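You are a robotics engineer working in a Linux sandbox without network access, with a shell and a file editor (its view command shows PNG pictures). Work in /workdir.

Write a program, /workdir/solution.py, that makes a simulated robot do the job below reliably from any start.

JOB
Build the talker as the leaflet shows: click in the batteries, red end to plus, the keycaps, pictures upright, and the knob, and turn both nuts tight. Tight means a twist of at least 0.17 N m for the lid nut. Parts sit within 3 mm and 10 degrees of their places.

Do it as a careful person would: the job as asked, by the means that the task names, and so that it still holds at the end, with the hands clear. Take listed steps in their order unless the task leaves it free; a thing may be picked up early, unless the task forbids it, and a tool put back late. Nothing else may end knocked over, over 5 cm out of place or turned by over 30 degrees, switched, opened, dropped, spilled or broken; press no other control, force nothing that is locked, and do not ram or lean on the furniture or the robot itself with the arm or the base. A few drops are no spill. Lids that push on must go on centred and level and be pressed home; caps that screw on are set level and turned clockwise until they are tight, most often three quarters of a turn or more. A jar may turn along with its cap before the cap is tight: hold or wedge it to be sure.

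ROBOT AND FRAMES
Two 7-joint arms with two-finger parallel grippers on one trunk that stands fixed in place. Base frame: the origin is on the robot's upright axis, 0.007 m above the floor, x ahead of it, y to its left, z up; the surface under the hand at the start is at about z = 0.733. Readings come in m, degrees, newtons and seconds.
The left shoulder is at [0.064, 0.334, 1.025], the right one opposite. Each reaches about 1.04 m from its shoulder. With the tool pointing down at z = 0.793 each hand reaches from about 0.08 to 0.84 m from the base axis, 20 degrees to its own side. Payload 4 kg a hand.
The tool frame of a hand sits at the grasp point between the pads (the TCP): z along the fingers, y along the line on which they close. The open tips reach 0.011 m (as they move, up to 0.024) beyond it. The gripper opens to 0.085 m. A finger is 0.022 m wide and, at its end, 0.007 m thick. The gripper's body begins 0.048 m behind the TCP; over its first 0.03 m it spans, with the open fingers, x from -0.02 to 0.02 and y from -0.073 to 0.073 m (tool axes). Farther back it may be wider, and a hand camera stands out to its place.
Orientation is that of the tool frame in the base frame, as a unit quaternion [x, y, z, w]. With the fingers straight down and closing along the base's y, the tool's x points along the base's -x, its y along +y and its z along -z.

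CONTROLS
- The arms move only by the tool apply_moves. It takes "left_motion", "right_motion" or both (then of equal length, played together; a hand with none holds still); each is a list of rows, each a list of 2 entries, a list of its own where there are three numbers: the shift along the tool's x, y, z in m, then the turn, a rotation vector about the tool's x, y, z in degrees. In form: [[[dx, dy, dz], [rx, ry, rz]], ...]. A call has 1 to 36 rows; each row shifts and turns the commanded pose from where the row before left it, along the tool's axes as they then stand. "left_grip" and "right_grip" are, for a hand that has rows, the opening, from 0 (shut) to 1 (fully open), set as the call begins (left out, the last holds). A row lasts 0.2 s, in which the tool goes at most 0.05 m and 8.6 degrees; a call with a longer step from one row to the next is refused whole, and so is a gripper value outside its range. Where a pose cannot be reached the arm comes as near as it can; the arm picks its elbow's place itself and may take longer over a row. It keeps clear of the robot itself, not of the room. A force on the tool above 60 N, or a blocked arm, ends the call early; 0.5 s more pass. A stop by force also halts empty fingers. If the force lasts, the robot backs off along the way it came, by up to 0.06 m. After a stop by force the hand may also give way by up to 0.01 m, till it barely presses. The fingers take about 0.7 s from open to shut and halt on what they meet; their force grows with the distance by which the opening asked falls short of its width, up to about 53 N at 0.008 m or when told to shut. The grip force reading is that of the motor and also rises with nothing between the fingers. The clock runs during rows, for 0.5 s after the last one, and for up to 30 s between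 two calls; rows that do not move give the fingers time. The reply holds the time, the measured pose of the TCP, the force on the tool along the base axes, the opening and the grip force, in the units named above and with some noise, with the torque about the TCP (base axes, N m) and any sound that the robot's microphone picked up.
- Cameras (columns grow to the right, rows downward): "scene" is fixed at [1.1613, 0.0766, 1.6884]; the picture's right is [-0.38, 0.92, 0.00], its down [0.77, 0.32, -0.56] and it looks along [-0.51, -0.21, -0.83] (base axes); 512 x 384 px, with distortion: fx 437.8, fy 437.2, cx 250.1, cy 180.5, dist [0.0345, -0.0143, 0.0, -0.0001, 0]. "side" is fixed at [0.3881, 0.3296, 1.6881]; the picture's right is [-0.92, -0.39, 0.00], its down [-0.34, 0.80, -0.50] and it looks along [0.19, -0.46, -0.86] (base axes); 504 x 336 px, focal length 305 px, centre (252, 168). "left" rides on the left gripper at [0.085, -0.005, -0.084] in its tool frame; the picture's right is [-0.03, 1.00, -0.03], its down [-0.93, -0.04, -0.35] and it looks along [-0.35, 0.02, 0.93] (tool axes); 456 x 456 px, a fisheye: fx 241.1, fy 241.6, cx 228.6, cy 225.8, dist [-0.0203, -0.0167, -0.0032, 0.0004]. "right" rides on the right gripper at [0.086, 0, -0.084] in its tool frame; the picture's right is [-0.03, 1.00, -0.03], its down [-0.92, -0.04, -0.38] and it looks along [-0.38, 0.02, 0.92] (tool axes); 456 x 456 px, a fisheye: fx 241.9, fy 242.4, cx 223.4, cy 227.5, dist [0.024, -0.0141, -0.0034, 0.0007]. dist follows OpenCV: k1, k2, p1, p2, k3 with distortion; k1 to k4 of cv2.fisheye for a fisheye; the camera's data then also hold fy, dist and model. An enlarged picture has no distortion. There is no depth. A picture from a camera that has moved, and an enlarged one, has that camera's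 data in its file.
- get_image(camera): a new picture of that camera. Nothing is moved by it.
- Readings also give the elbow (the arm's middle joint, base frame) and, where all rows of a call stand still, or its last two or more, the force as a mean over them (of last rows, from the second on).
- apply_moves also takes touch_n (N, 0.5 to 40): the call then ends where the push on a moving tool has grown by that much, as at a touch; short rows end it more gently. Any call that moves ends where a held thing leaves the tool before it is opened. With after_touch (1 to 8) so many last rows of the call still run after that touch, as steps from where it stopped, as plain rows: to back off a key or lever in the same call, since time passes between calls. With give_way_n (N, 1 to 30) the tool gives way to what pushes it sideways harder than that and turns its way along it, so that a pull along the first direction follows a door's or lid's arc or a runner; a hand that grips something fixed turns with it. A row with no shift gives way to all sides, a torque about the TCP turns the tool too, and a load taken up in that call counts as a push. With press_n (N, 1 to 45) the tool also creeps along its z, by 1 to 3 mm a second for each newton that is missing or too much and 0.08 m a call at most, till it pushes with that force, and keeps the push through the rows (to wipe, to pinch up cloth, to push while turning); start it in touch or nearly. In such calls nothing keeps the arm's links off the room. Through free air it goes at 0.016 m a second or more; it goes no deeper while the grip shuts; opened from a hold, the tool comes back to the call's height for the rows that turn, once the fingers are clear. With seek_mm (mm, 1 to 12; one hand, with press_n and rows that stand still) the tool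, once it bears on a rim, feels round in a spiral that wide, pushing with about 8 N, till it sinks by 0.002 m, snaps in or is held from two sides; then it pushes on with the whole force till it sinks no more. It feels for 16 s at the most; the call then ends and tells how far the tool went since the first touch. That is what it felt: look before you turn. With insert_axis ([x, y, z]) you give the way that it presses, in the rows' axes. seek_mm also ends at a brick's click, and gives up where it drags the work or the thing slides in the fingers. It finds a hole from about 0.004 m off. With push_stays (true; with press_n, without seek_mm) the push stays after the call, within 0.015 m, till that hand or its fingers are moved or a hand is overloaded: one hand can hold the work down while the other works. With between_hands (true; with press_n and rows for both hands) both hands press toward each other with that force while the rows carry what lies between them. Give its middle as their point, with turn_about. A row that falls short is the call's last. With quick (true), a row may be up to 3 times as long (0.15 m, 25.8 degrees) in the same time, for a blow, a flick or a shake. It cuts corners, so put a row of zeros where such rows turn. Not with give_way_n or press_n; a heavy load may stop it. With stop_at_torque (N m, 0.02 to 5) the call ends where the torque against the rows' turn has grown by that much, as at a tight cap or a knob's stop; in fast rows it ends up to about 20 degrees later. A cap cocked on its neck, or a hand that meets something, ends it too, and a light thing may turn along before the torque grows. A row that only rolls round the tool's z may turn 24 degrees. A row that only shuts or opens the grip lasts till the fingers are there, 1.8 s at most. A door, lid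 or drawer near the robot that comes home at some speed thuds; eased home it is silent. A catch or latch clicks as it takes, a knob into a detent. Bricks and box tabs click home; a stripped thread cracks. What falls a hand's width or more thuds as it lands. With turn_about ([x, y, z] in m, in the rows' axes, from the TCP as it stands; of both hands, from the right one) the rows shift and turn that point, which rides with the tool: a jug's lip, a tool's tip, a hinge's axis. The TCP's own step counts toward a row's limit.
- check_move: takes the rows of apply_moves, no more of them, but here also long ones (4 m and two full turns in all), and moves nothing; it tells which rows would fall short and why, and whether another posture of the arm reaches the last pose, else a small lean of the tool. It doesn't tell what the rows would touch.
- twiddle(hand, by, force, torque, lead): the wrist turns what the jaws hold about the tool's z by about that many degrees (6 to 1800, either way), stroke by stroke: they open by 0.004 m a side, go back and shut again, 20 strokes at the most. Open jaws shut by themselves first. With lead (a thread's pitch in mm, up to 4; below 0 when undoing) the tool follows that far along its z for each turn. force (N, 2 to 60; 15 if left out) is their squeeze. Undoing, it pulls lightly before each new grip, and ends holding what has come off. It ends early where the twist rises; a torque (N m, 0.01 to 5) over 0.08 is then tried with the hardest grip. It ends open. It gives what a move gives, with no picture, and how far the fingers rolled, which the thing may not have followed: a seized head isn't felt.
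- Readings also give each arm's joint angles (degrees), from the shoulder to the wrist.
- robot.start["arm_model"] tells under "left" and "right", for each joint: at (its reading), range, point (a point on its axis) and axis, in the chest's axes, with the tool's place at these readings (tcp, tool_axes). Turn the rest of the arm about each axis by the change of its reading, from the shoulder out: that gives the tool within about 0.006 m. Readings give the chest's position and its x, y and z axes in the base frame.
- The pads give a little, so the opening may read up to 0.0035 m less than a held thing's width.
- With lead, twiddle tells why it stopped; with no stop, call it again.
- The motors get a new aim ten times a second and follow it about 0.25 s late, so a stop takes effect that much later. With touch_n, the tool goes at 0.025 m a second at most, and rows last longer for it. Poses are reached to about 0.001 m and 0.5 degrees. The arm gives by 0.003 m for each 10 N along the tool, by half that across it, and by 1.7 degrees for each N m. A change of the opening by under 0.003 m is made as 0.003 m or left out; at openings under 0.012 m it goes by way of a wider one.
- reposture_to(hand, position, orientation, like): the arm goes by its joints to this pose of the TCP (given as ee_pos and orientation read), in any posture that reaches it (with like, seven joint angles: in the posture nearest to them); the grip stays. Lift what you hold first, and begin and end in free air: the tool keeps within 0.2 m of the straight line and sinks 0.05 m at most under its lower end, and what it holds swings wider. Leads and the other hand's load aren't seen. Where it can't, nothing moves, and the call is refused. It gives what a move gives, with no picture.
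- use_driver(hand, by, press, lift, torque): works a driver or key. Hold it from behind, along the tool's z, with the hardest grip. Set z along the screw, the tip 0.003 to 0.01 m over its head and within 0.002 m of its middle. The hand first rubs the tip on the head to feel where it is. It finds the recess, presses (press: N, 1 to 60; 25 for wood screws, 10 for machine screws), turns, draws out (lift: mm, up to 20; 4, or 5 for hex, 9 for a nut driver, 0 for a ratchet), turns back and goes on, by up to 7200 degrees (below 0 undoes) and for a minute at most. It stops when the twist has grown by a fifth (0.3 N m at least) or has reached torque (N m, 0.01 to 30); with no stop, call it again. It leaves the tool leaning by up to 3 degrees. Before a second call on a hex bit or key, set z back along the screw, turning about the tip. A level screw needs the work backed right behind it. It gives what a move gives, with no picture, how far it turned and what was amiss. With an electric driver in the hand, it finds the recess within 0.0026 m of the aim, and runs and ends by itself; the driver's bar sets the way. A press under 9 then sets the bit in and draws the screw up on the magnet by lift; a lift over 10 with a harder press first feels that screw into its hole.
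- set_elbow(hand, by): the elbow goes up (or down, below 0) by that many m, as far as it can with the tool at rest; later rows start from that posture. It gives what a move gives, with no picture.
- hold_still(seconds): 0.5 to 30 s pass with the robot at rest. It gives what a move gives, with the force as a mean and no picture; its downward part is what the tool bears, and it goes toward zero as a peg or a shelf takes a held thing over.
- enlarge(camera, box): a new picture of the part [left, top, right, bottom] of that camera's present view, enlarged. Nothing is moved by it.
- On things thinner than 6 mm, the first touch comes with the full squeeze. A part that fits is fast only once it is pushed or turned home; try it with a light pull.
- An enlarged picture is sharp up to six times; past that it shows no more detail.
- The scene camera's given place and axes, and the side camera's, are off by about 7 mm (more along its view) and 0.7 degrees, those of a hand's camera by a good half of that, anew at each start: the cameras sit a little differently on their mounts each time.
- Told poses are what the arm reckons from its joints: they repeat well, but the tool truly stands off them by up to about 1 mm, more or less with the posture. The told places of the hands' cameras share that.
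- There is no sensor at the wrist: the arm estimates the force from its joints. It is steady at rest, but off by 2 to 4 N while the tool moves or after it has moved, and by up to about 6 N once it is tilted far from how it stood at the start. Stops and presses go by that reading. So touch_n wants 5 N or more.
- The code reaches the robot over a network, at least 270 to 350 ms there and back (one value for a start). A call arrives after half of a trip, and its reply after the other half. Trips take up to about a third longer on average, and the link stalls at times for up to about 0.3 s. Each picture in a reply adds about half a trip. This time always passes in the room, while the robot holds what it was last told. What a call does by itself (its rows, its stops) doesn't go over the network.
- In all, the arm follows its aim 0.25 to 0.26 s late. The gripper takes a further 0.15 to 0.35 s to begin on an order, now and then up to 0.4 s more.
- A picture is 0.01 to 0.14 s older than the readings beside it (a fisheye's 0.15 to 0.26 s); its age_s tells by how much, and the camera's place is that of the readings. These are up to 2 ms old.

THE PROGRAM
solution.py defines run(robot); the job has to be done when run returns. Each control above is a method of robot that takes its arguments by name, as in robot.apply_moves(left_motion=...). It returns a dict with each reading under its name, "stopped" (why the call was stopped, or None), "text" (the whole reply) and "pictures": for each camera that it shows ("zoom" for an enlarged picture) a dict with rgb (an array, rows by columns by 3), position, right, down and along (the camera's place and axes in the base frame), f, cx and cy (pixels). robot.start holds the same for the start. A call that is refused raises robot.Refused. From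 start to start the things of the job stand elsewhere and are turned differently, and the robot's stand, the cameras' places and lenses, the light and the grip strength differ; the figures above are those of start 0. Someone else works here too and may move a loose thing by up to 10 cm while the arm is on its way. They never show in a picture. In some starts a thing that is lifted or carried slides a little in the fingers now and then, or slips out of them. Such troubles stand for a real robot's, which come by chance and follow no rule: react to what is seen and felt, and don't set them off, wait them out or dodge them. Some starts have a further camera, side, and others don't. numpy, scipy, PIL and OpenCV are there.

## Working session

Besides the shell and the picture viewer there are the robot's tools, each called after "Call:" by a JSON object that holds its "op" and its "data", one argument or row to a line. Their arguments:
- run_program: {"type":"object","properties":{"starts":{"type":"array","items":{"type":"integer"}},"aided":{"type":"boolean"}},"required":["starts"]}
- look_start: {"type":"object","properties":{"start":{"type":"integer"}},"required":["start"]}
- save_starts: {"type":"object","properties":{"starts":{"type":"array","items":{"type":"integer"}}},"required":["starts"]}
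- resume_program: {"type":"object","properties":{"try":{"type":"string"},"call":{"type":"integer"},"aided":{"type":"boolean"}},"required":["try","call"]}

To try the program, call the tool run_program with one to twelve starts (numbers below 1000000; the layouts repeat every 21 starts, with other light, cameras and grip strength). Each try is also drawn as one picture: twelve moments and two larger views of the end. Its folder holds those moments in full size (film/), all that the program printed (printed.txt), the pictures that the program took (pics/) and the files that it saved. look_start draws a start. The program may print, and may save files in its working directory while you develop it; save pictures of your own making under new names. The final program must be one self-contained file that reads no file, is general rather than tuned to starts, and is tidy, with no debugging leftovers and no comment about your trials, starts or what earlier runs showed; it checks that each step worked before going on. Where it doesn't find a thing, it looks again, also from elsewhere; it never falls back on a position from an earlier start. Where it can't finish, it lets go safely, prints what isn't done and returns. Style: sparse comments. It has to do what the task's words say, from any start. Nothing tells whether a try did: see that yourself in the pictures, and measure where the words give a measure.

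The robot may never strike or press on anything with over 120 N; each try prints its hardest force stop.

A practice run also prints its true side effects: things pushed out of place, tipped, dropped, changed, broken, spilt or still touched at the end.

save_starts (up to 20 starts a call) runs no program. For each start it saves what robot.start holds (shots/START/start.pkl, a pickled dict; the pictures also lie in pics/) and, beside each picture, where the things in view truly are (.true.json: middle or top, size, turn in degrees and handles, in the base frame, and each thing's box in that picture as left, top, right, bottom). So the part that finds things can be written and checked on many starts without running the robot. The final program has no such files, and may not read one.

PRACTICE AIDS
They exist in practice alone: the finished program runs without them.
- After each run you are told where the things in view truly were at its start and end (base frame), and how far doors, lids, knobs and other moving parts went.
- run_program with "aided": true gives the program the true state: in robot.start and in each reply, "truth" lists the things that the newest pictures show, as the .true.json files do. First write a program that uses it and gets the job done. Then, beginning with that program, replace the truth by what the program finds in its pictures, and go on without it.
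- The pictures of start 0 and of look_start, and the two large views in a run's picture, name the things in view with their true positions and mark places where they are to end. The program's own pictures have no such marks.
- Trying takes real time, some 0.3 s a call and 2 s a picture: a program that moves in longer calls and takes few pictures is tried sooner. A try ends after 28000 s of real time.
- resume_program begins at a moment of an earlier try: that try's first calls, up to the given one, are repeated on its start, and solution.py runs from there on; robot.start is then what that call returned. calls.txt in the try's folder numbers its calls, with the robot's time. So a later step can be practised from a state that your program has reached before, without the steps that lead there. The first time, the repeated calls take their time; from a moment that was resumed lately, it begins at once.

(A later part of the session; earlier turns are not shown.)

Call:
{"op": "run_program", "data": {
  "starts": [0],
  "aided": true
}}

```text
start 0: the program ran to its end; ended at 11 s after 8 calls; force stops 0; side effects: none; picture: runs/003_start0/film.png
truly, at the start (base frame, m): talker case middle [0.677, -0.195, 0.755], turned -108.0 degrees; speaker middle [0.821, -0.253, 0.744], turned 25.0 degrees; switch board middle [0.802, -0.57, 0.743], turned 164.0 degrees; talker lid middle [0.757, 0.046, 0.752], turned -113.0 degrees; battery middle [0.472, -0.594, 0.74], turned -32.0 degrees; battery middle [0.44, -0.451, 0.74], turned -73.0 degrees; more keycap middle [0.595, -0.458, 0.741], turned 34.0 degrees; drink keycap middle [0.601, -0.643, 0.741], turned -3.0 degrees; eat keycap middle [0.622, 0.123, 0.741], turned -138.0 degrees; yes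 keycap middle [0.567, -0.557, 0.741], turned 134.0 degrees; no keycap middle [0.531, -0.074, 0.741], turned -60.0 degrees; help keycap middle [0.613, 0.295, 0.741], turned 82.0 degrees; lid nut middle [0.521, -0.163, 0.739], turned -37.0 degrees; lid nut middle [0.765, -0.367, 0.739], turned 1.0 degrees; volume knob middle [0.427, -0.547, 0.742], turned -79.0 degrees; battery rest middle [0.49, -0.366, 0.737], turned -86.0 degrees
truly, at the end (base frame, m): talker case middle [0.677, -0.195, 0.755], turned -108.0 degrees; speaker middle [0.821, -0.253, 0.744], turned 25.0 degrees; switch board middle [0.802, -0.57, 0.743], turned 164.0 degrees; talker lid middle [0.757, 0.046, 0.752], turned -113.0 degrees; battery middle [0.472, -0.594, 0.74], turned -32.0 degrees; battery middle [0.44, -0.451, 0.74], turned -73.0 degrees; more keycap middle [0.595, -0.458, 0.741], turned 34.0 degrees; drink keycap middle [0.601, -0.643, 0.741], turned -3.0 degrees; eat keycap middle [0.622, 0.123, 0.741], turned -138.0 degrees; yes keycap middle [0.567, -0.557, 0.741], turned 134.0 degrees; no keycap middle [0.531, -0.074, 0.741], turned -60.0 degrees; help keycap middle [0.613, 0.295, 0.741], turned 82.0 degrees; lid nut middle [0.521, -0.163, 0.739], turned -37.0 degrees; lid nut middle [0.765, -0.367, 0.739], turned 1.0 degrees; volume knob middle [0.427, -0.547, 0.742], turned -79.0 degrees; leaflet middle [0.974, -0.285, 0.866], turned -99.0 degrees
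right': array([0.0352, 0.9989, 0.0302]), 'down': array([ 0.9223, -0.0441,  0.384 ]), 'along': array([ 0.3849,  0.0143, -0.9229]), 'f': 348.2, 'cx': 235.8, 'cy': 329.1, 'age_s': 0.161, 'rgb': (456, 456, 3)}} 7.483486652374268
[{'name': 'talker case', 'centre': [0.677, -0.195, 0.755], 'size': [0.216, 0.18, 0.043], 'yaw': -108.0, 'tilt': 0, 'foot_top_z': [0.733, 0.776]}, {'name': 'speaker', 'centre': [0.821, -0.253, 0.744], 'size': [0.038, 0.038, 0.021], 'yaw': 25.0, 'tilt': 0, 'foot_top_z': [0.733, 0.754]}, {'name': 'switch board', 'centre': [0.802, -0.57, 0.743], 'size': [0.16, 0.1, 0.019], 'yaw': 164.0, 'tilt': 0, 'foot_top_z': [0.733, 0.752]}, {'name': 'talker lid', 'centre': [0.757, 0.046, 0.752], 'size': [0.216, 0.18, 0.038], 'yaw': -113.0, 'tilt': 0, 'foot_top_z': [0.733, 0.771]}, {'name': 'battery', 'centre': [0.472, -0.594, 0.74], 'size': [0.05, 0.014, 0.014], 'yaw': -32.0, 'tilt': 0, 'foot_top_z': [0.733, 0.747]}, {'name': 'battery', 'centre': [0.44, -0.451, 0.74], 'size': [0.05, 0.014, 0.014], 'yaw': -73.0, 'tilt': 0, 'foot_top_z': [0.733, 0.747]}, {'name': 'more keycap', 'centre': [0.595, -0.458, 0.741], 'size': [0.041, 0.041, 0.016], 'yaw': 34.0, 'tilt': 0, 'foot_top_z': [0.733, 0.749]}, {'name': 'drink keycap', 'centre': [0.601, -0.643, 0.741], 'size': [0.041, 0.041, 0.016], 'yaw': -3.0, 'tilt': 0, 'foot_top_z': [0.733, 0.749]}, {'name': 'eat keycap', 'centre': [0.622, 0.123, 0.741], 'size': [0.041, 0.041, 0.016], 'yaw': -138.0, 'tilt': 0, 'foot_top_z': [0.733, 0.749]}, {'name': 'yes keycap', 'centre': [0.567, -0.557, 0.741], 'size': [0.041, 0.041, 0.016], 'yaw': 134.0, 'tilt': 0, 'foot_top_z': [0.733, 0.749]}, {'name': 'no keycap', 'centre': [0.531, -0.074, 0.741], 'size': [0.041, 0.041, 0.016], 'yaw': -60.0, 'tilt': 0, 'foot_top_z': [0.733, 0.749]}, {'name':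 'help keycap', 'centre': [0.613, 0.295, 0.741], 'size': [0.041, 0.041, 0.016], 'yaw': 82.0, 'tilt': 0, 'foot_top_z': [0.733, 0.749]}, {'name': 'lid nut', 'centre': [0.521, -0.163, 0.739], 'size': [0.024, 0.024, 0.012], 'yaw': -37.0, 'tilt': 0, 'foot_top_z': [0.733, 0.745]}, {'name': 'lid nut', 'centre': [0.765, -0.367, 0.739], 'size': [0.024, 0.024, 0.012], 'yaw': 1.0, 'tilt': 0, 'foot_top_z': [0.733, 0.745]}, {'name': 'volume knob', 'centre': [0.427, -0.547, 0.742], 'size': [0.026, 0.026, 0.017], 'yaw': -79.0, 'tilt': 0, 'foot_top_z': [0.733, 0.75]}, {'name': 'leaflet', 'centre': [0.974, -0.285, 0.866], 'size': [0.42, 0.193, 0.265], 'yaw': -99.0, 'tilt': 0, 'foot_top_z': [0.733, 0.998]}]
```

```bash
cd /workdir; ls -R runs/003_start0; cat runs/003_start0/calls.txt; cut -c1-700 runs/003_start0/printed.txt; cat runs/003_start0/pics/*zoom.json
```

```text
runs/003_start0:
calls.txt
film
film.png
pics
printed.txt
solution.py

runs/003_start0/film:
00_0s.png
01_0s.png
02_0s.png
03_7s.png
04_7s.png
05_7s.png
06_7s.png
07_7s.png
08_7s.png
09_11s.png
10_11s.png
11_11s.png

runs/003_start0/pics:
000_left.json
000_left.png
000_right.json
000_right.png
000_scene.json
000_scene.png
000_side.json
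000_side.png
001_zoom.json
001_zoom.png
005_right.json
005_right.png
006_zoom.json
006_zoom.png
008_right.json
008_right.png
009_zoom.json
009_zoom.png
1 0.2 s enlarge
2 3.4 s apply_moves
3 6.5 s apply_moves
4 7.0 s get_image
5 7.5 s enlarge
6 9.7 s apply_moves
7 10.0 s get_image
8 10.5 s enlarge
['Refused', '__class__', '__copy__', '__deepcopy__', '__delattr__', '__dict__', '__dir__', '__doc__', '__eq__', '__firstlineno__', '__format__', '__ge__', '__getattr__', '__getattribute__', '__getstate__', '__gt__', '__hash__', '__init__', '__init_subclass__', '__le__', '__lt__', '__module__', '__ne__', '__new__', '__reduce__', '__reduce_ex__', '__repr__', '__setattr__', '__sizeof__', '__static_attributes__', '__str__', '__subclasshook__', '__weakref__', '_answer', '_n', 'start']
2.17 times; it has an f, cx and cy of its own {'zoom': {'position': array([0.3881, 0.3296, 1.6881]), 'right': array([-0.9216, -0.3881,  0.    ]), 'down': array([-0.3357,  0.7972, -0.5018]), 'along': array([ 0.1948, -0.4625, -0.865 ]), 'f': 662.1, 'cx': 440.6, 'cy': 331.7, 'age_s': 0.061, 'rgb': (336, 504, 3)}} 0.41678428649902344
time_s: 6.5
left_ee_pos: [0.4005, 0.2997, 1.0301]
left_orientation: [0.0, 1.0, 0.0, 0.0]
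left_ft_force: [0.6, 0.5, 0.9]
left_wrist_torque: [0.03, 0.29, -0.07]
left_width: 0.0852
left_finger_force: 0.1
left_joint angles: [5.8, 6.1, 1.0, 103.1, -0.1, 70.8, 175.3]
left_elbow: [0.1052, 0.3309, 1.443]
right_ee_pos: [0.8007, -0.2189, 1.0798]
right_orientation: [0.0, 0.954, 0.001, 0.301]
right_ft_force: [-1.8, -1.0, -2.0]
right_wrist_torque: [0.0, -0.42, 0.0]
right_width: 0.0852
right_finger_force: 0.0
right_joint angles: [35.1, 45.8, 59.6, 57.2, -46.1, 60.0, -166.7]
right_elbow: [0.3152, -0.162, 1.314]
right joints allow a turn about the tool's z of: [10.0, -360.0]
chest position: [0.0001, -0.0002, 1.0246]
chest axes: [[1.0, 0.0, 0.0], [0.0, 1.0, 0.0], [0.0, 0.0, 1.0]] dict_keys([]) dict_keys(['stopped', 'text', 'time_s', 'left_ee_pos', 'left_orientation', 'left_ft_force', 'left_wrist_torque', 'left_width', 'left_finger_force', 'left_joint angles', 'left_elbow', 'right_ee_pos', 'right_orientation', 'right_ft_force', 'right_wrist_torque', 'right_width', 'right_finger_force', 'right_joint angles', 'right_elbow', "right joints allow a turn about the tool's z of", 'chest position', 'chest axes', 'truth', 'pictures']) 3.6319479942321777
taken 4.639955043792725
0.87 times; it has an f, cx and cy of its own {'zoom': {'position': array([ 0.6819, -0.2185,  1.0994]), 'right': array([0.0097, 0.9988, 0.0492]), 'down': array([ 0.5373, -0.0467,  0.8421]), 'along': array([ 0.8433,  0.0184, -0.5371]), 'f': 209.6, 'cx': 224.2, 'cy': 272.6, 'age_s': 0.171, 'rgb': (456, 456, 3)}} 5.360021591186523
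taken 6.9475109577178955
1.44 times; it has an f, cx and cy of its own {'zoom': {'position': array([ 0.6339, -0.1933,  0.9832]), 'right': array([0.0352, 0.9989, 0.0302]), 'down': array([ 0.9223, -0.0441,  0.384 ]), 'along': array([ 0.3849,  0.0143, -0.9229]), 'f': 348.2, 'cx': 235.8, 'cy': 329.1, 'age_s': 0.161, 'rgb': (456, 456, 3)}} 7.483486652374268
[{'name': 'talker case', 'centre': [0.677, -0.195, 0.755], 'size': [0.216, 0.18, 0.043], 'yaw': -108.0, 'tilt': 0, 'foot_top_z': [0.733, 0.776]}, {'name': 'speaker', 'centre': [0.821, -0.253, 0.744], 'size': [0.038, 0.038, 0.021], 'yaw': 25.0, 'tilt': 0, 'foot_top_z': [0.733, 0.754]}, {'name': 'switch board', 'centre': [0.802, -0.57, 0.743], 'size': [0.16, 0.1, 0.019], 'yaw': 164.0, 'tilt': 0, 'foot_top_z': [0.733, 0.752]}, {'name': 'talker lid', 'centre': [0.757, 0.046, 0.752], 'size': [0.216, 0.18, 0.038], 'yaw': -113.0, 'tilt': 0, 'foot_top_z': [0.733, 0.771]}, {'name': 'battery', 'centre': [0.472, -0.594, 0.74], 'size': [0.05, 0.014, 0.014], 'yaw': -32.0, 'tilt': 0, 'foot_top_z': [0.733,
{"position": [0.3881, 0.3296, 1.6881], "right": [-0.9216, -0.3881, 0.0], "down": [-0.3357, 0.7972, -0.5018], "along": [0.1948, -0.4625, -0.865], "f": 662.1, "cx": 440.6, "cy": 331.7, "age_s": 0.061}{"position": [0.6819, -0.2185, 1.0994], "right": [0.0097, 0.9988, 0.0492], "down": [0.5373, -0.0467, 0.8421], "along": [0.8433, 0.0184, -0.5371], "f": 209.6, "cx": 224.2, "cy": 272.6, "age_s": 0.171}{"position": [0.6339, -0.1933, 0.9832], "right": [0.0352, 0.9989, 0.0302], "down": [0.9223, -0.0441, 0.384], "along": [0.3849, 0.0143, -0.9229], "f": 348.2, "cx": 235.8, "cy": 329.1, "age_s": 0.161}
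```

View /workdir/runs/003_start0/film.png

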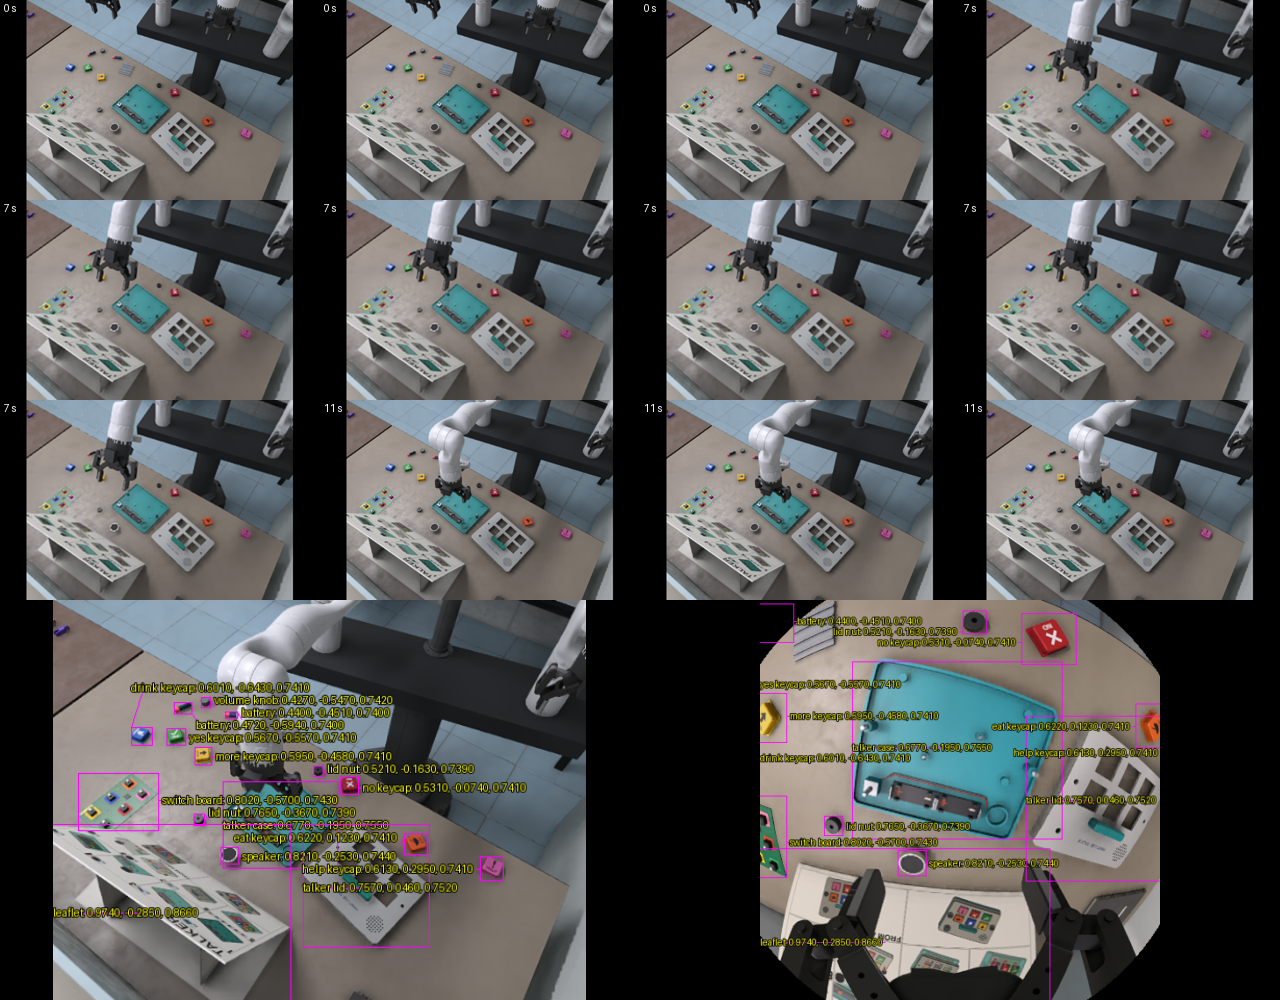

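```bash
cd /workdir && cat > mont.py <<'E'
import sys,cv2,numpy as np,os
def mont(files,out,cols=3,scale=1.5,rot=False):
    ims=[]
    for f in files:
        im=cv2.imread(f)
        if rot: im=im[::-1,::-1].copy()
        im=cv2.resize(im,None,fx=scale,fy=scale,interpolation=cv2.INTER_CUBIC)
        cv2.putText(im,os.path.basename(f)[:-4],(4,16),0,0.5,(0,255,255),1)
        ims.append(im)
    H=max(i.shape[0] for i in ims);W=max(i.shape[1] for i in ims)
    rows=(len(ims)+cols-1)//cols
    M=np.zeros((rows*H,min(cols,len(ims))*W,3),np.uint8)
    for k,i in enumerate(ims): M[k//cols*H:k//cols*H+i.shape[0],k%cols*W:k%cols*W+i.shape[1]]=i
    cv2.imwrite(out,M)
if __name__=='__main__':
    a=sys.argv[1:]
    rot=a[0]=='r'
    if rot:a=a[1:]
    mont(a[2:],'/tmp/m.png',int(a[0]),float(a[1]),rot)
E
python3 mont.py r 2 2 runs/003_start0/pics/00{1_zoom,5_right,6_zoom,9_zoom}.png
```

```text
(no output)
```

View /tmp/m.png

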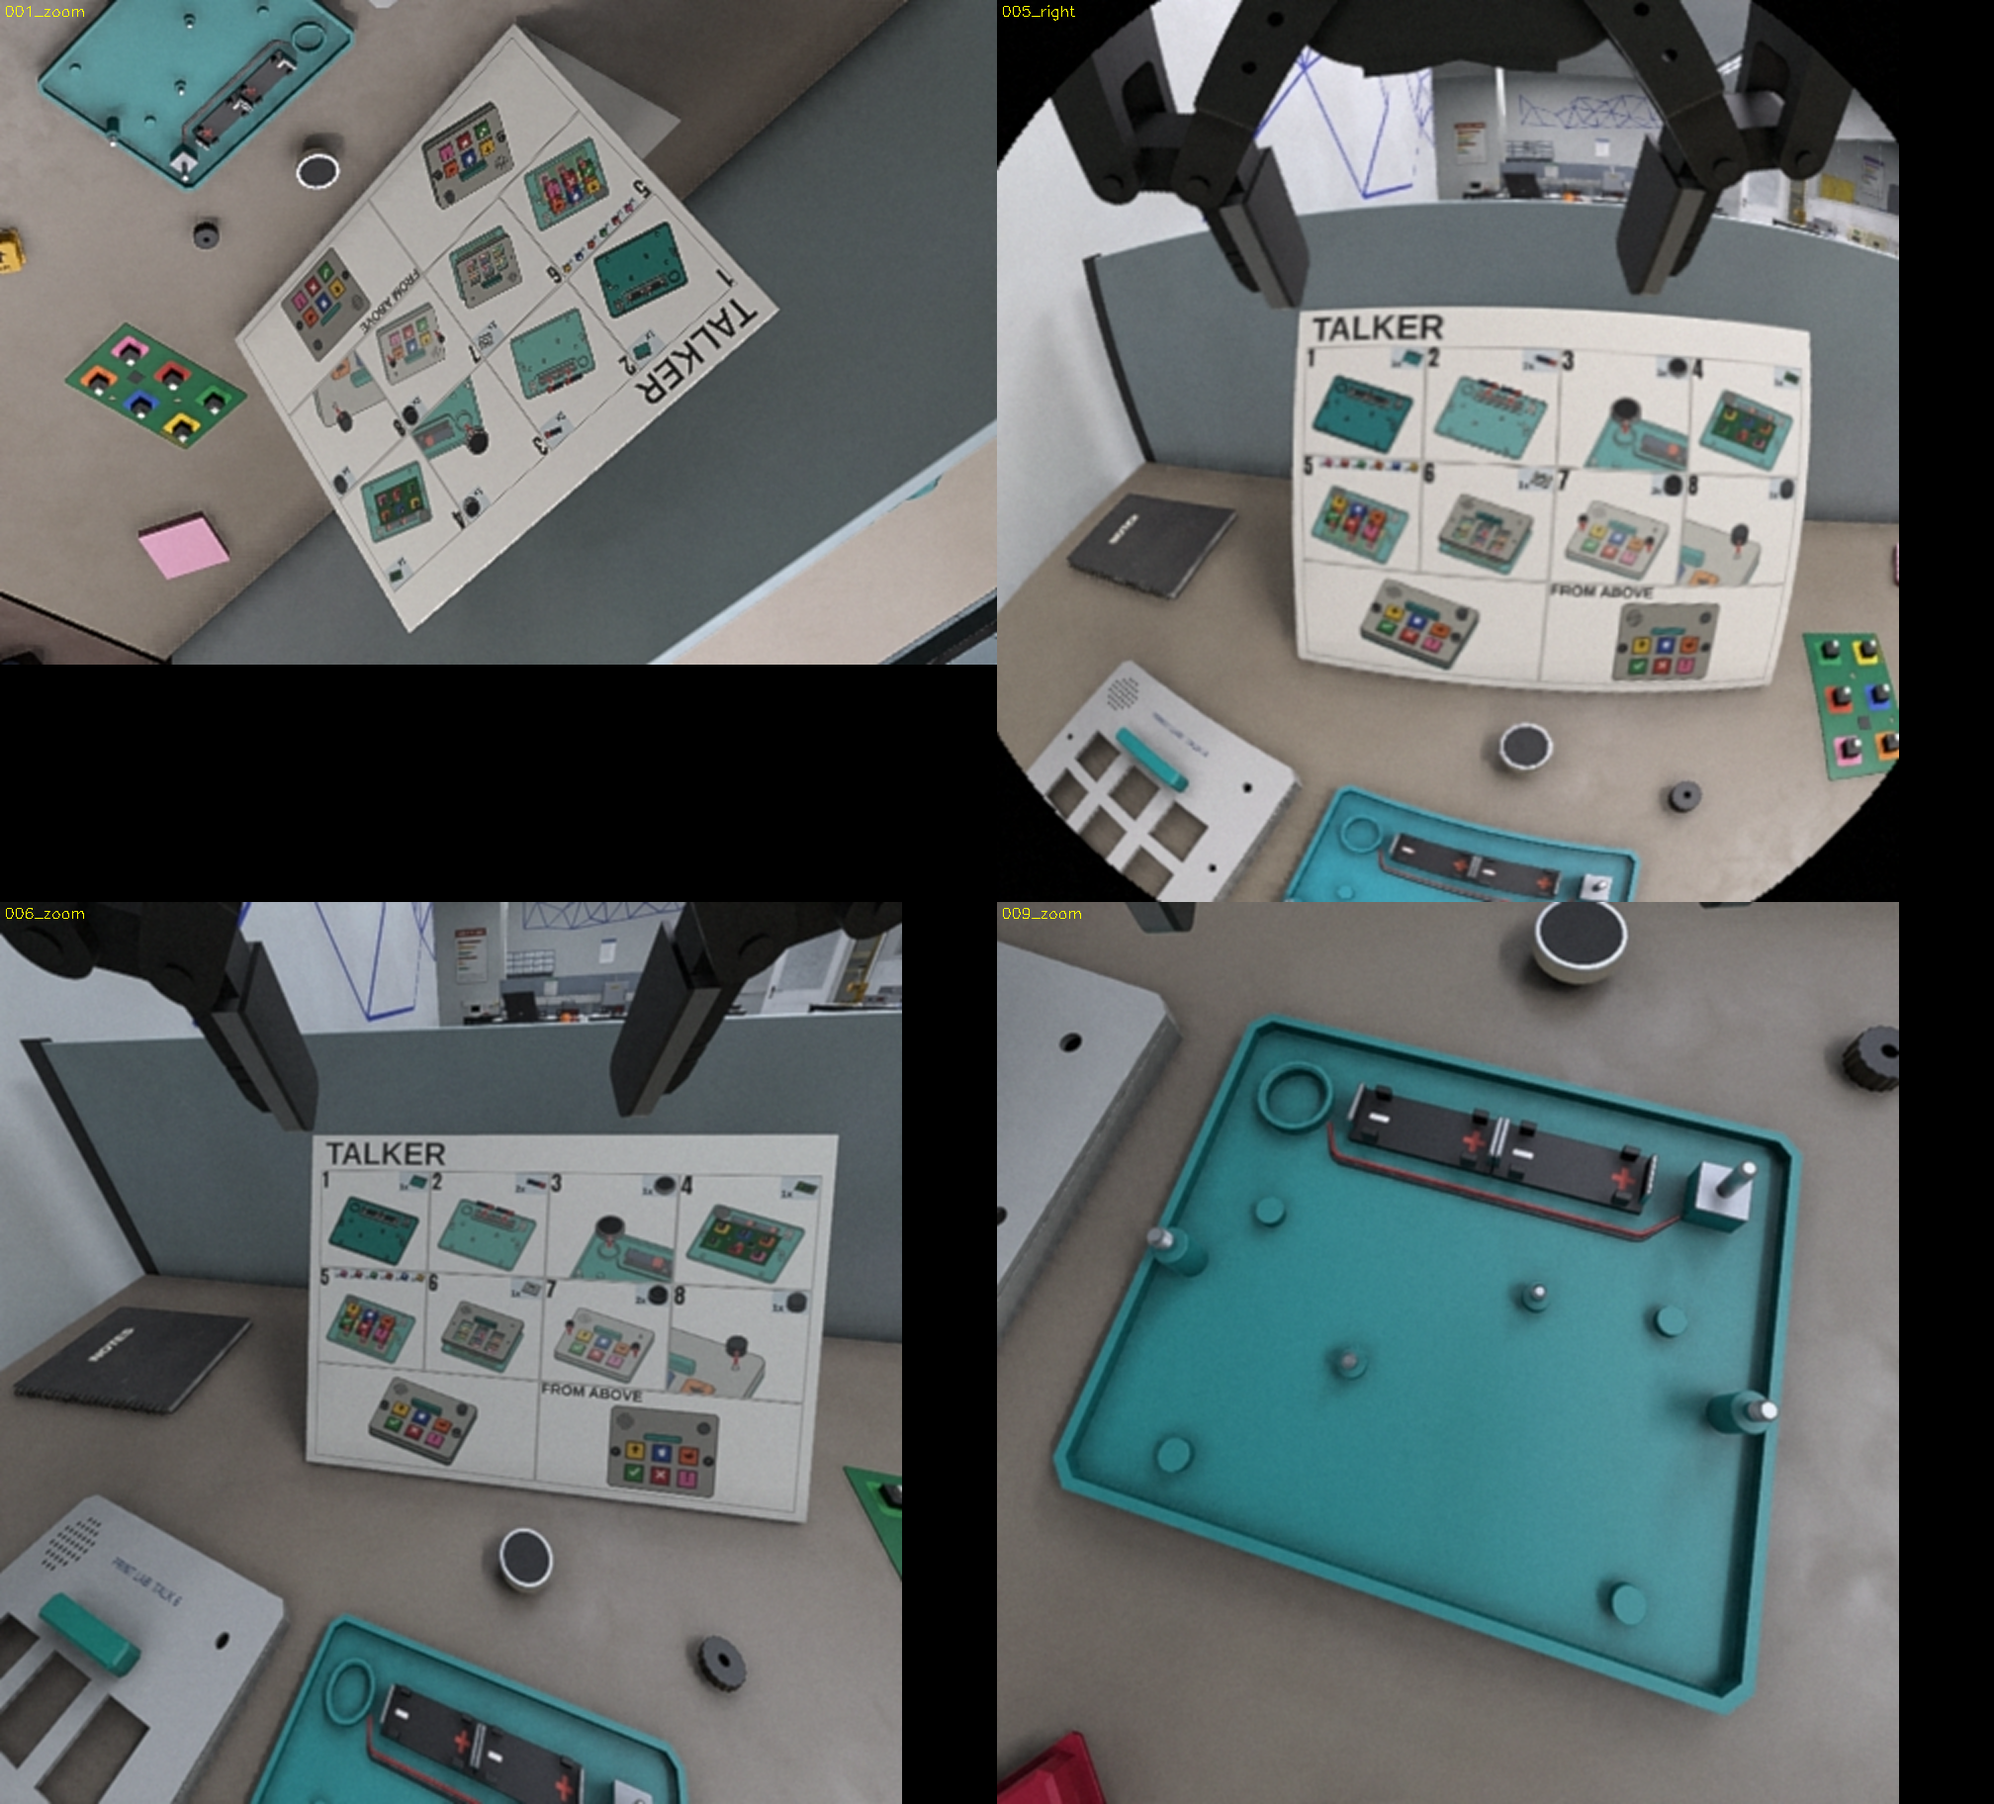

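```bash
cd /workdir && cat > lib0.py <<'E'
import numpy as np, pickle, time, cv2
from scipy.spatial.transform import Rotation as Rot

def down(yaw=0., tilt=0.):
    return Rot.from_euler('z', yaw, degrees=True) * Rot.from_quat([0,1,0,0]) * Rot.from_euler('y', tilt, degrees=True)

def proj(c, P):
    P = np.atleast_2d(P) - c['position']
    X = np.stack([P@c['right'], P@c['down'], P@c['along']], 1)
    if c.get('model') == 'fisheye':
        r = np.hypot(X[:,0], X[:,1])+1e-12; th = np.arctan2(r, X[:,2]); k = c['dist']
        td = th*(1+k[0]*th**2+k[1]*th**4+k[2]*th**6+k[3]*th**8)
        return np.stack([c['cx']+c['f']*td*X[:,0]/r, c['cy']+c['fy']*td*X[:,1]/r], 1)
    return np.stack([c['cx']+c['f']*X[:,0]/X[:,2], c['cy']+c.get('fy',c['f'])*X[:,1]/X[:,2]], 1)

LOG = []
class Arm:
    def __init__(s, robot, h):
        s.r, s.h = robot, h
        s.p = np.array(robot.start[h+'_ee_pos']); s.R = Rot.from_quat(robot.start[h+'_orientation'])
        c = robot.start['pictures'].get(h) or robot.get_image(camera=h)['pictures'][h]
        s.c = {k: v for k, v in c.items() if k != 'rgb'}
        s.loc = {k: s.R.inv().apply(c[k] - (s.p if k == 'position' else 0)) for k in ('position','right','down','along')}
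        s.o = robot.start
    def cam(s):
        c = dict(s.c)
        for k, v in s.loc.items(): c[k] = s.R.apply(v) + (s.p if k == 'position' else 0)
        return c
    def zoom(s, P, rad, tag=''):
        c = s.cam(); P = np.array(P)
        d = P-c['position']; x, y, z = d@c['right'], d@c['down'], d@c['along']
        u = proj(c, P)[0]; h = max(c['f']*rad/np.linalg.norm(d), 20)
        box = [u[0]-h, u[1]-h, u[0]+h, u[1]+h]
        o = s.r.enlarge(camera=s.h, box=[int(round(np.clip(b,0,456))) for b in box])
        z = o['pictures']['zoom']
        print(tag, np.round(box), o['text'], z['f'], z['cx'], z['cy'], proj(z, P))
        LOG.append(dict(tag=tag, hand=s.h, pic=z, p=s.o[s.h+'_ee_pos'], q=s.o[s.h+'_orientation'], joints=s.o[s.h+'_joint angles']))
        return z
    def view(s, P, dist, yaw=0, tilt=22):
        R = down(yaw, tilt)
        p = np.array(P) - R.apply(s.loc['along'])*dist - R.apply(s.loc['position'])
        return s.go(p, R)
    def go(s, p, R=None, grip=None, **kw):
        R = s.R if R is None else R
        p = np.array(p, float)
        rv = (s.R.inv()*R).as_rotvec()
        n = max(1, int(np.ceil(max(np.linalg.norm(p-s.p)/0.04, np.degrees(np.linalg.norm(rv))/8))))
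        rows = []
        c = s.R
        for i in range(n):
            rows.append([list(c.inv().apply((p-s.p)/n)), list(np.degrees(rv)/n)])
            c = c*Rot.from_rotvec(rv/n)
        rows += [[[0,0,0],[0,0,0]]]*3
        a = {s.h+'_motion': rows}
        if grip is not None: a[s.h+'_grip'] = grip
        o = s.r.apply_moves(**a, **kw)
        s.p, s.R, s.o = p, R, o
        print('go', s.h, np.round(p,4), 'err', np.round((np.array(o[s.h+'_ee_pos'])-p)*1000,1), np.round((R.inv()*Rot.from_quat(o[s.h+'_orientation'])).as_rotvec(degrees=True),2), o[s.h+'_joint angles'], o['stopped'], o[s.h+'_ft_force'])
        return o
E
cp lib0.py solution.py; cat >> solution.py <<'E'
def run(robot):
    R = Arm(robot, 'right'); L = Arm(robot, 'left')
    T = {}
    for t in robot.start['truth']: T[t['name']] = t
    L.go([0.4, 0.3, 1.03])
    o = R.go([0.80, -0.22, 1.08], down(0, -35))
    for b in [(235,215,305,285),(170,215,240,285),(105,210,175,280),(42,208,112,278),(235,160,305,230),(172,158,242,228),(108,155,178,225),(45,150,115,220),(200,105,280,175),(80,100,160,170)]:
        robot.enlarge(camera='right', box=list(b))
    for n, rad in [('speaker',.03),('lid nut',.02),('switch board',.1),('more keycap',.035),('battery',.035),('volume knob',.02),('battery rest',.05)]:
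        P = T[n]['centre']
        R.view(P, 0.22, 0, 22); R.zoom(P, rad, n)
        R.view(P, 0.25, 0, -35); R.zoom(P, rad, n)
        if n == 'switch board': R.zoom(P, .04, n)
    pickle.dump(LOG, open('log.pkl','wb'))
E
```

```text
(no output)
```

Call:
{"op": "run_program", "data": {
  "starts": [0],
  "aided": true
}}

```text
start 0: the program ran to its end; ended at 67 s after 41 calls; force stops 0; side effects: talker rest is still touched; talker cell is still touched; picture: runs/004_start0/film.png
truly, at the start (base frame, m): talker case middle [0.677, -0.195, 0.755], turned -108.0 degrees; speaker middle [0.821, -0.253, 0.744], turned 25.0 degrees; switch board middle [0.802, -0.57, 0.743], turned 164.0 degrees; talker lid middle [0.757, 0.046, 0.752], turned -113.0 degrees; battery middle [0.472, -0.594, 0.74], turned -32.0 degrees; battery middle [0.44, -0.451, 0.74], turned -73.0 degrees; more keycap middle [0.595, -0.458, 0.741], turned 34.0 degrees; drink keycap middle [0.601, -0.643, 0.741], turned -3.0 degrees; eat keycap middle [0.622, 0.123, 0.741], turned -138.0 degrees; yes keycap middle [0.567, -0.557, 0.741], turned 134.0 degrees; no keycap middle [0.531, -0.074, 0.741], turned -60.0 degrees; help keycap middle [0.613, 0.295, 0.741], turned 82.0 degrees; lid nut middle [0.521, -0.163, 0.739], turned -37.0 degrees; lid nut middle [0.765, -0.367, 0.739], turned 1.0 degrees; volume knob middle [0.427, -0.547, 0.742], turned -79.0 degrees; battery rest middle [0.49, -0.366, 0.737], turned -86.0 degrees
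truly, at the end (base frame, m): talker case middle [0.677, -0.195, 0.755], turned -108.0 degrees; speaker middle [0.821, -0.253, 0.744], turned 25.0 degrees; switch board middle [0.802, -0.57, 0.743], turned 164.0 degrees; talker lid middle [0.757, 0.046, 0.752], turned -113.0 degrees; battery middle [0.472, -0.594, 0.74], turned -32.0 degrees; battery middle [0.446, -0.436, 0.74], turned -70.0 degrees; more keycap middle [0.595, -0.458, 0.741], turned 34.0 degrees; drink keycap middle [0.601, -0.643, 0.741], turned -3.0 degrees; eat keycap middle [0.622, 0.123, 0.741], turned -138.0 degrees; yes keycap middle [0.567, -0.557, 0.741], turned 134.0 degrees; no keycap middle [0.531, -0.074, 0.741], turned -60.0 degrees; help keycap middle [0.613, 0.295, 0.741], turned 82.0 degrees; lid nut middle [0.521, -0.163, 0.739], turned -37.0 degrees; lid nut middle [0.765, -0.367, 0.739], turned 1.0 degrees; volume knob middle [0.427, -0.547, 0.742], turned -79.0 degrees; battery rest middle [0.442, -0.367, 0.737], turned -90.0 degrees
 times; it has an f, cx and cy of its own 1410.4 227.4 227.8 [[ -16.3735471  -848.42231069]]
go right [ 0.6416 -0.4625  0.8508] err [10.9 27.5 15.8] [-1.200e-01 -4.192e+01 -2.000e-02] [22.0, 50.1, 61.1, 93.7, -66.5, 54.6, -119.0] None [-0.2, 0.8, -1.5]
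more keycap [185. 189. 262. 266.] 5.83 times; it has an f, cx and cy of its own 1410.4 227.4 227.8 [[ -28.21554581 -446.83576942]]
go right [ 0.503 -0.463  0.856] err [ 40.5  21.  -49.3] [  0.77 -37.59   0.12] [-24.4, 72.1, 6.7, 143.7, -152.3, 107.3, 10.7] None [-3.0, -4.2, 39.1]
more keycap [190. 194. 257. 261.] 6.73 times; it has an f, cx and cy of its own 1628.0 226.9 227.8 [[30.34419386  2.26167842]]
go right [ 0.4866 -0.4555  0.8498] err [ 51.7  26.5 -87.1] [-2.000e-02 -4.204e+01  1.200e-01] [-23.0, 41.0, -11.2, 118.4, -128.8, -2.6, -35.2] None [-1.0, -0.8, -0.7]
battery [185. 189. 262. 266.] 5.83 times; it has an f, cx and cy of its own 1410.4 227.4 227.8 [[-380.45494018 -678.63131905]]
go right [ 0.348 -0.456  0.855] err [ 110.4   17.9 -102.8] [  1.25 -43.07   0.47] [-111.6, 126.5, -42.1, 142.5, 35.4, -48.7, -70.3] stopped in row 9 (right hand): the arm was blocked (hand on something outside); the commanded pose is now the measured one [-3.3, -3.0, 3.1]
battery [190. 194. 257. 261.] 6.73 times; it has an f, cx and cy of its own 1628.0 226.9 227.8 [[-17.75583861 934.02466432]]
go right [ 0.4736 -0.5515  0.8518] err [ -6.6 105.4 -95.4] [  1.72 -95.32   0.6 ] [-107.0, 126.0, -51.3, 144.9, 20.0, -54.2, -61.3] None [-4.7, -2.0, -0.5]
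volume knob [201. 206. 245. 250.] 7.03 times; it has an f, cx and cy of its own 1701.1 230.6 224.1 [[-2249.55936442  1202.43430253]]
go right [ 0.335 -0.552  0.857] err [ 132.5  104.8 -106.7] [  1.03 -44.86   0.54] [-111.8, 125.8, -43.0, 139.5, 38.3, -44.9, -74.5] None [-2.7, -5.3, 15.3]
volume knob [203. 208. 243. 248.] 7.03 times; it has an f, cx and cy of its own 1701.1 230.6 224.5 [[-2235.01962888  1499.31142999]]
go right [ 0.5366 -0.3705  0.8468] err [-48.9 -54.2 -90. ] [  1.26 -94.34   0.25] [-95.8, 125.8, -53.5, 144.9, 21.5, -63.5, -65.8] None [-3.9, -1.4, -0.6]
battery rest [168. 173. 278. 282.] 4.01 times; it has an f, cx and cy of its own 970.3 229.7 227.8 [[735.29320327 459.29239322]]
go right [ 0.398 -0.371  0.852] err [  89.9  -54.9 -103.1] [  0.82 -44.29  -0.14] [-99.6, 124.6, -43.3, 139.4, 40.8, -55.9, -79.0] None [-2.9, -4.5, 22.1]
battery rest [175. 179. 272. 276.] 4.58 times; it has an f, cx and cy of its own 1108.4 227.2 227.8 [[821.67935921 566.33191335]]
```

```bash
cd /workdir && ls runs/004_start0 runs/004_start0/pics | head -80; head -14 runs/004_start0/printed.txt; python3 mont.py r 4 1.1 $(ls runs/004_start0/pics/*zoom.png | head -10)
```

```text
runs/004_start0:
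calls.txt
film
film.png
log.pkl
pics
printed.txt
solution.py

runs/004_start0/pics:
000_left.json
000_left.png
000_right.json
000_right.png
000_scene.json
000_scene.png
000_side.json
000_side.png
004_zoom.json
004_zoom.png
005_zoom.json
005_zoom.png
006_zoom.json
006_zoom.png
007_zoom.json
007_zoom.png
008_zoom.json
008_zoom.png
009_zoom.json
009_zoom.png
010_zoom.json
010_zoom.png
011_zoom.json
011_zoom.png
012_zoom.json
012_zoom.png
013_zoom.json
013_zoom.png
016_zoom.json
016_zoom.png
018_zoom.json
018_zoom.png
021_zoom.json
021_zoom.png
024_zoom.json
024_zoom.png
027_zoom.json
027_zoom.png
029_zoom.json
029_zoom.png
030_zoom.json
030_zoom.png
033_zoom.json
033_zoom.png
036_zoom.json
036_zoom.png
038_zoom.json
038_zoom.png
041_zoom.json
041_zoom.png
043_zoom.json
043_zoom.png
045_zoom.json
045_zoom.png
048_zoom.json
048_zoom.png
050_zoom.json
050_zoom.png
go left [0.4  0.3  1.03] err [0.1 0.  0.1] [0. 0. 0.] [6.7, 6.1, 2.1, 103.2, -0.2, 70.8, 175.5] None [-0.1, -0.6, 0.3]
go right [ 0.8  -0.22  1.08] err [ 0.3  1.  -0.3] [-0.22  0.09  0.07] [35.1, 45.7, 59.6, 57.3, -46.2, 60.0, -166.5] None [-1.6, -0.9, -1.5]
go right [ 0.8676 -0.2575  0.8538] err [-49.   28.2 165.7] [-4.000e-02 -4.204e+01  2.300e-01] [20.7, 61.9, 72.9, 25.5, -64.3, 88.3, -175.6] None [-1.0, -0.1, -2.7]
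speaker [190. 195. 256. 261.] 6.84 times; it has an f, cx and cy of its own 1653.8 230.5 224.2 [[  39.88221881 -484.95019835]]
go right [ 0.729 -0.258  0.859] err [-17.   27.5  72.5] [ 4.000e-02 -4.167e+01 -2.600e-01] [63.7, 88.6, 86.5, 124.3, -167.7, 60.6, -93.0] None [-3.5, -2.5, 0.6]
speaker [194. 198. 252. 257.] 7.03 times; it has an f, cx and cy of its own 1701.1 230.6 227.8 [[  -64.20538392 -1163.63219917]]
go right [ 0.8116 -0.3715  0.8488] err [-32.1  27.8 129.9] [  0.32 -41.92   0.18] [24.5, 64.0, 87.7, 54.0, -77.3, 86.0, -149.2] None [-2.0, -0.2, -1.2]
lid nut [201. 206. 245. 250.] 7.03 times; it has an f, cx and cy of its own 1701.1 230.6 224.1 [[  30.17824042 -532.69410205]]
go right [ 0.673 -0.372  0.854] err [ 0.3 27.3 36. ] [ -0.18 -41.35  -0.19] [38.6, 73.7, 60.5, 132.6, -175.1, 84.4, -57.8] None [-4.6, -2.1, 0.2]
lid nut [203. 208. 243. 248.] 7.03 times; it has an f, cx and cy of its own 1701.1 230.6 224.5 [[ -65.25599727 -871.13280033]]
go right [ 0.8486 -0.5745  0.8528] err [-42.9  27.3 153.5] [-2.000e-02 -4.192e+01  1.200e-01] [-10.8, 64.6, 71.6, 16.8, -74.3, 91.4, -154.1] None [-0.9, -0.4, -1.7]
switch board [113. 118. 333. 337.] 1.80 times; it has an f, cx and cy of its own 435.1 228.7 227.8 [[178.63316967  38.99802527]]
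go right [ 0.71  -0.575  0.858] err [-11.6  26.9  60. ] [ -0.08 -41.76   0.15] [-3.0, 59.3, 44.6, 116.6, -148.5, 84.9, -38.9] None [-4.6, -1.8, 0.6]
switch board [127. 131. 320. 324.] 2.12 times; it has an f, cx and cy of its own 513.2 227.5 227.8 [[ 139.09597465 -163.45715694]]
```

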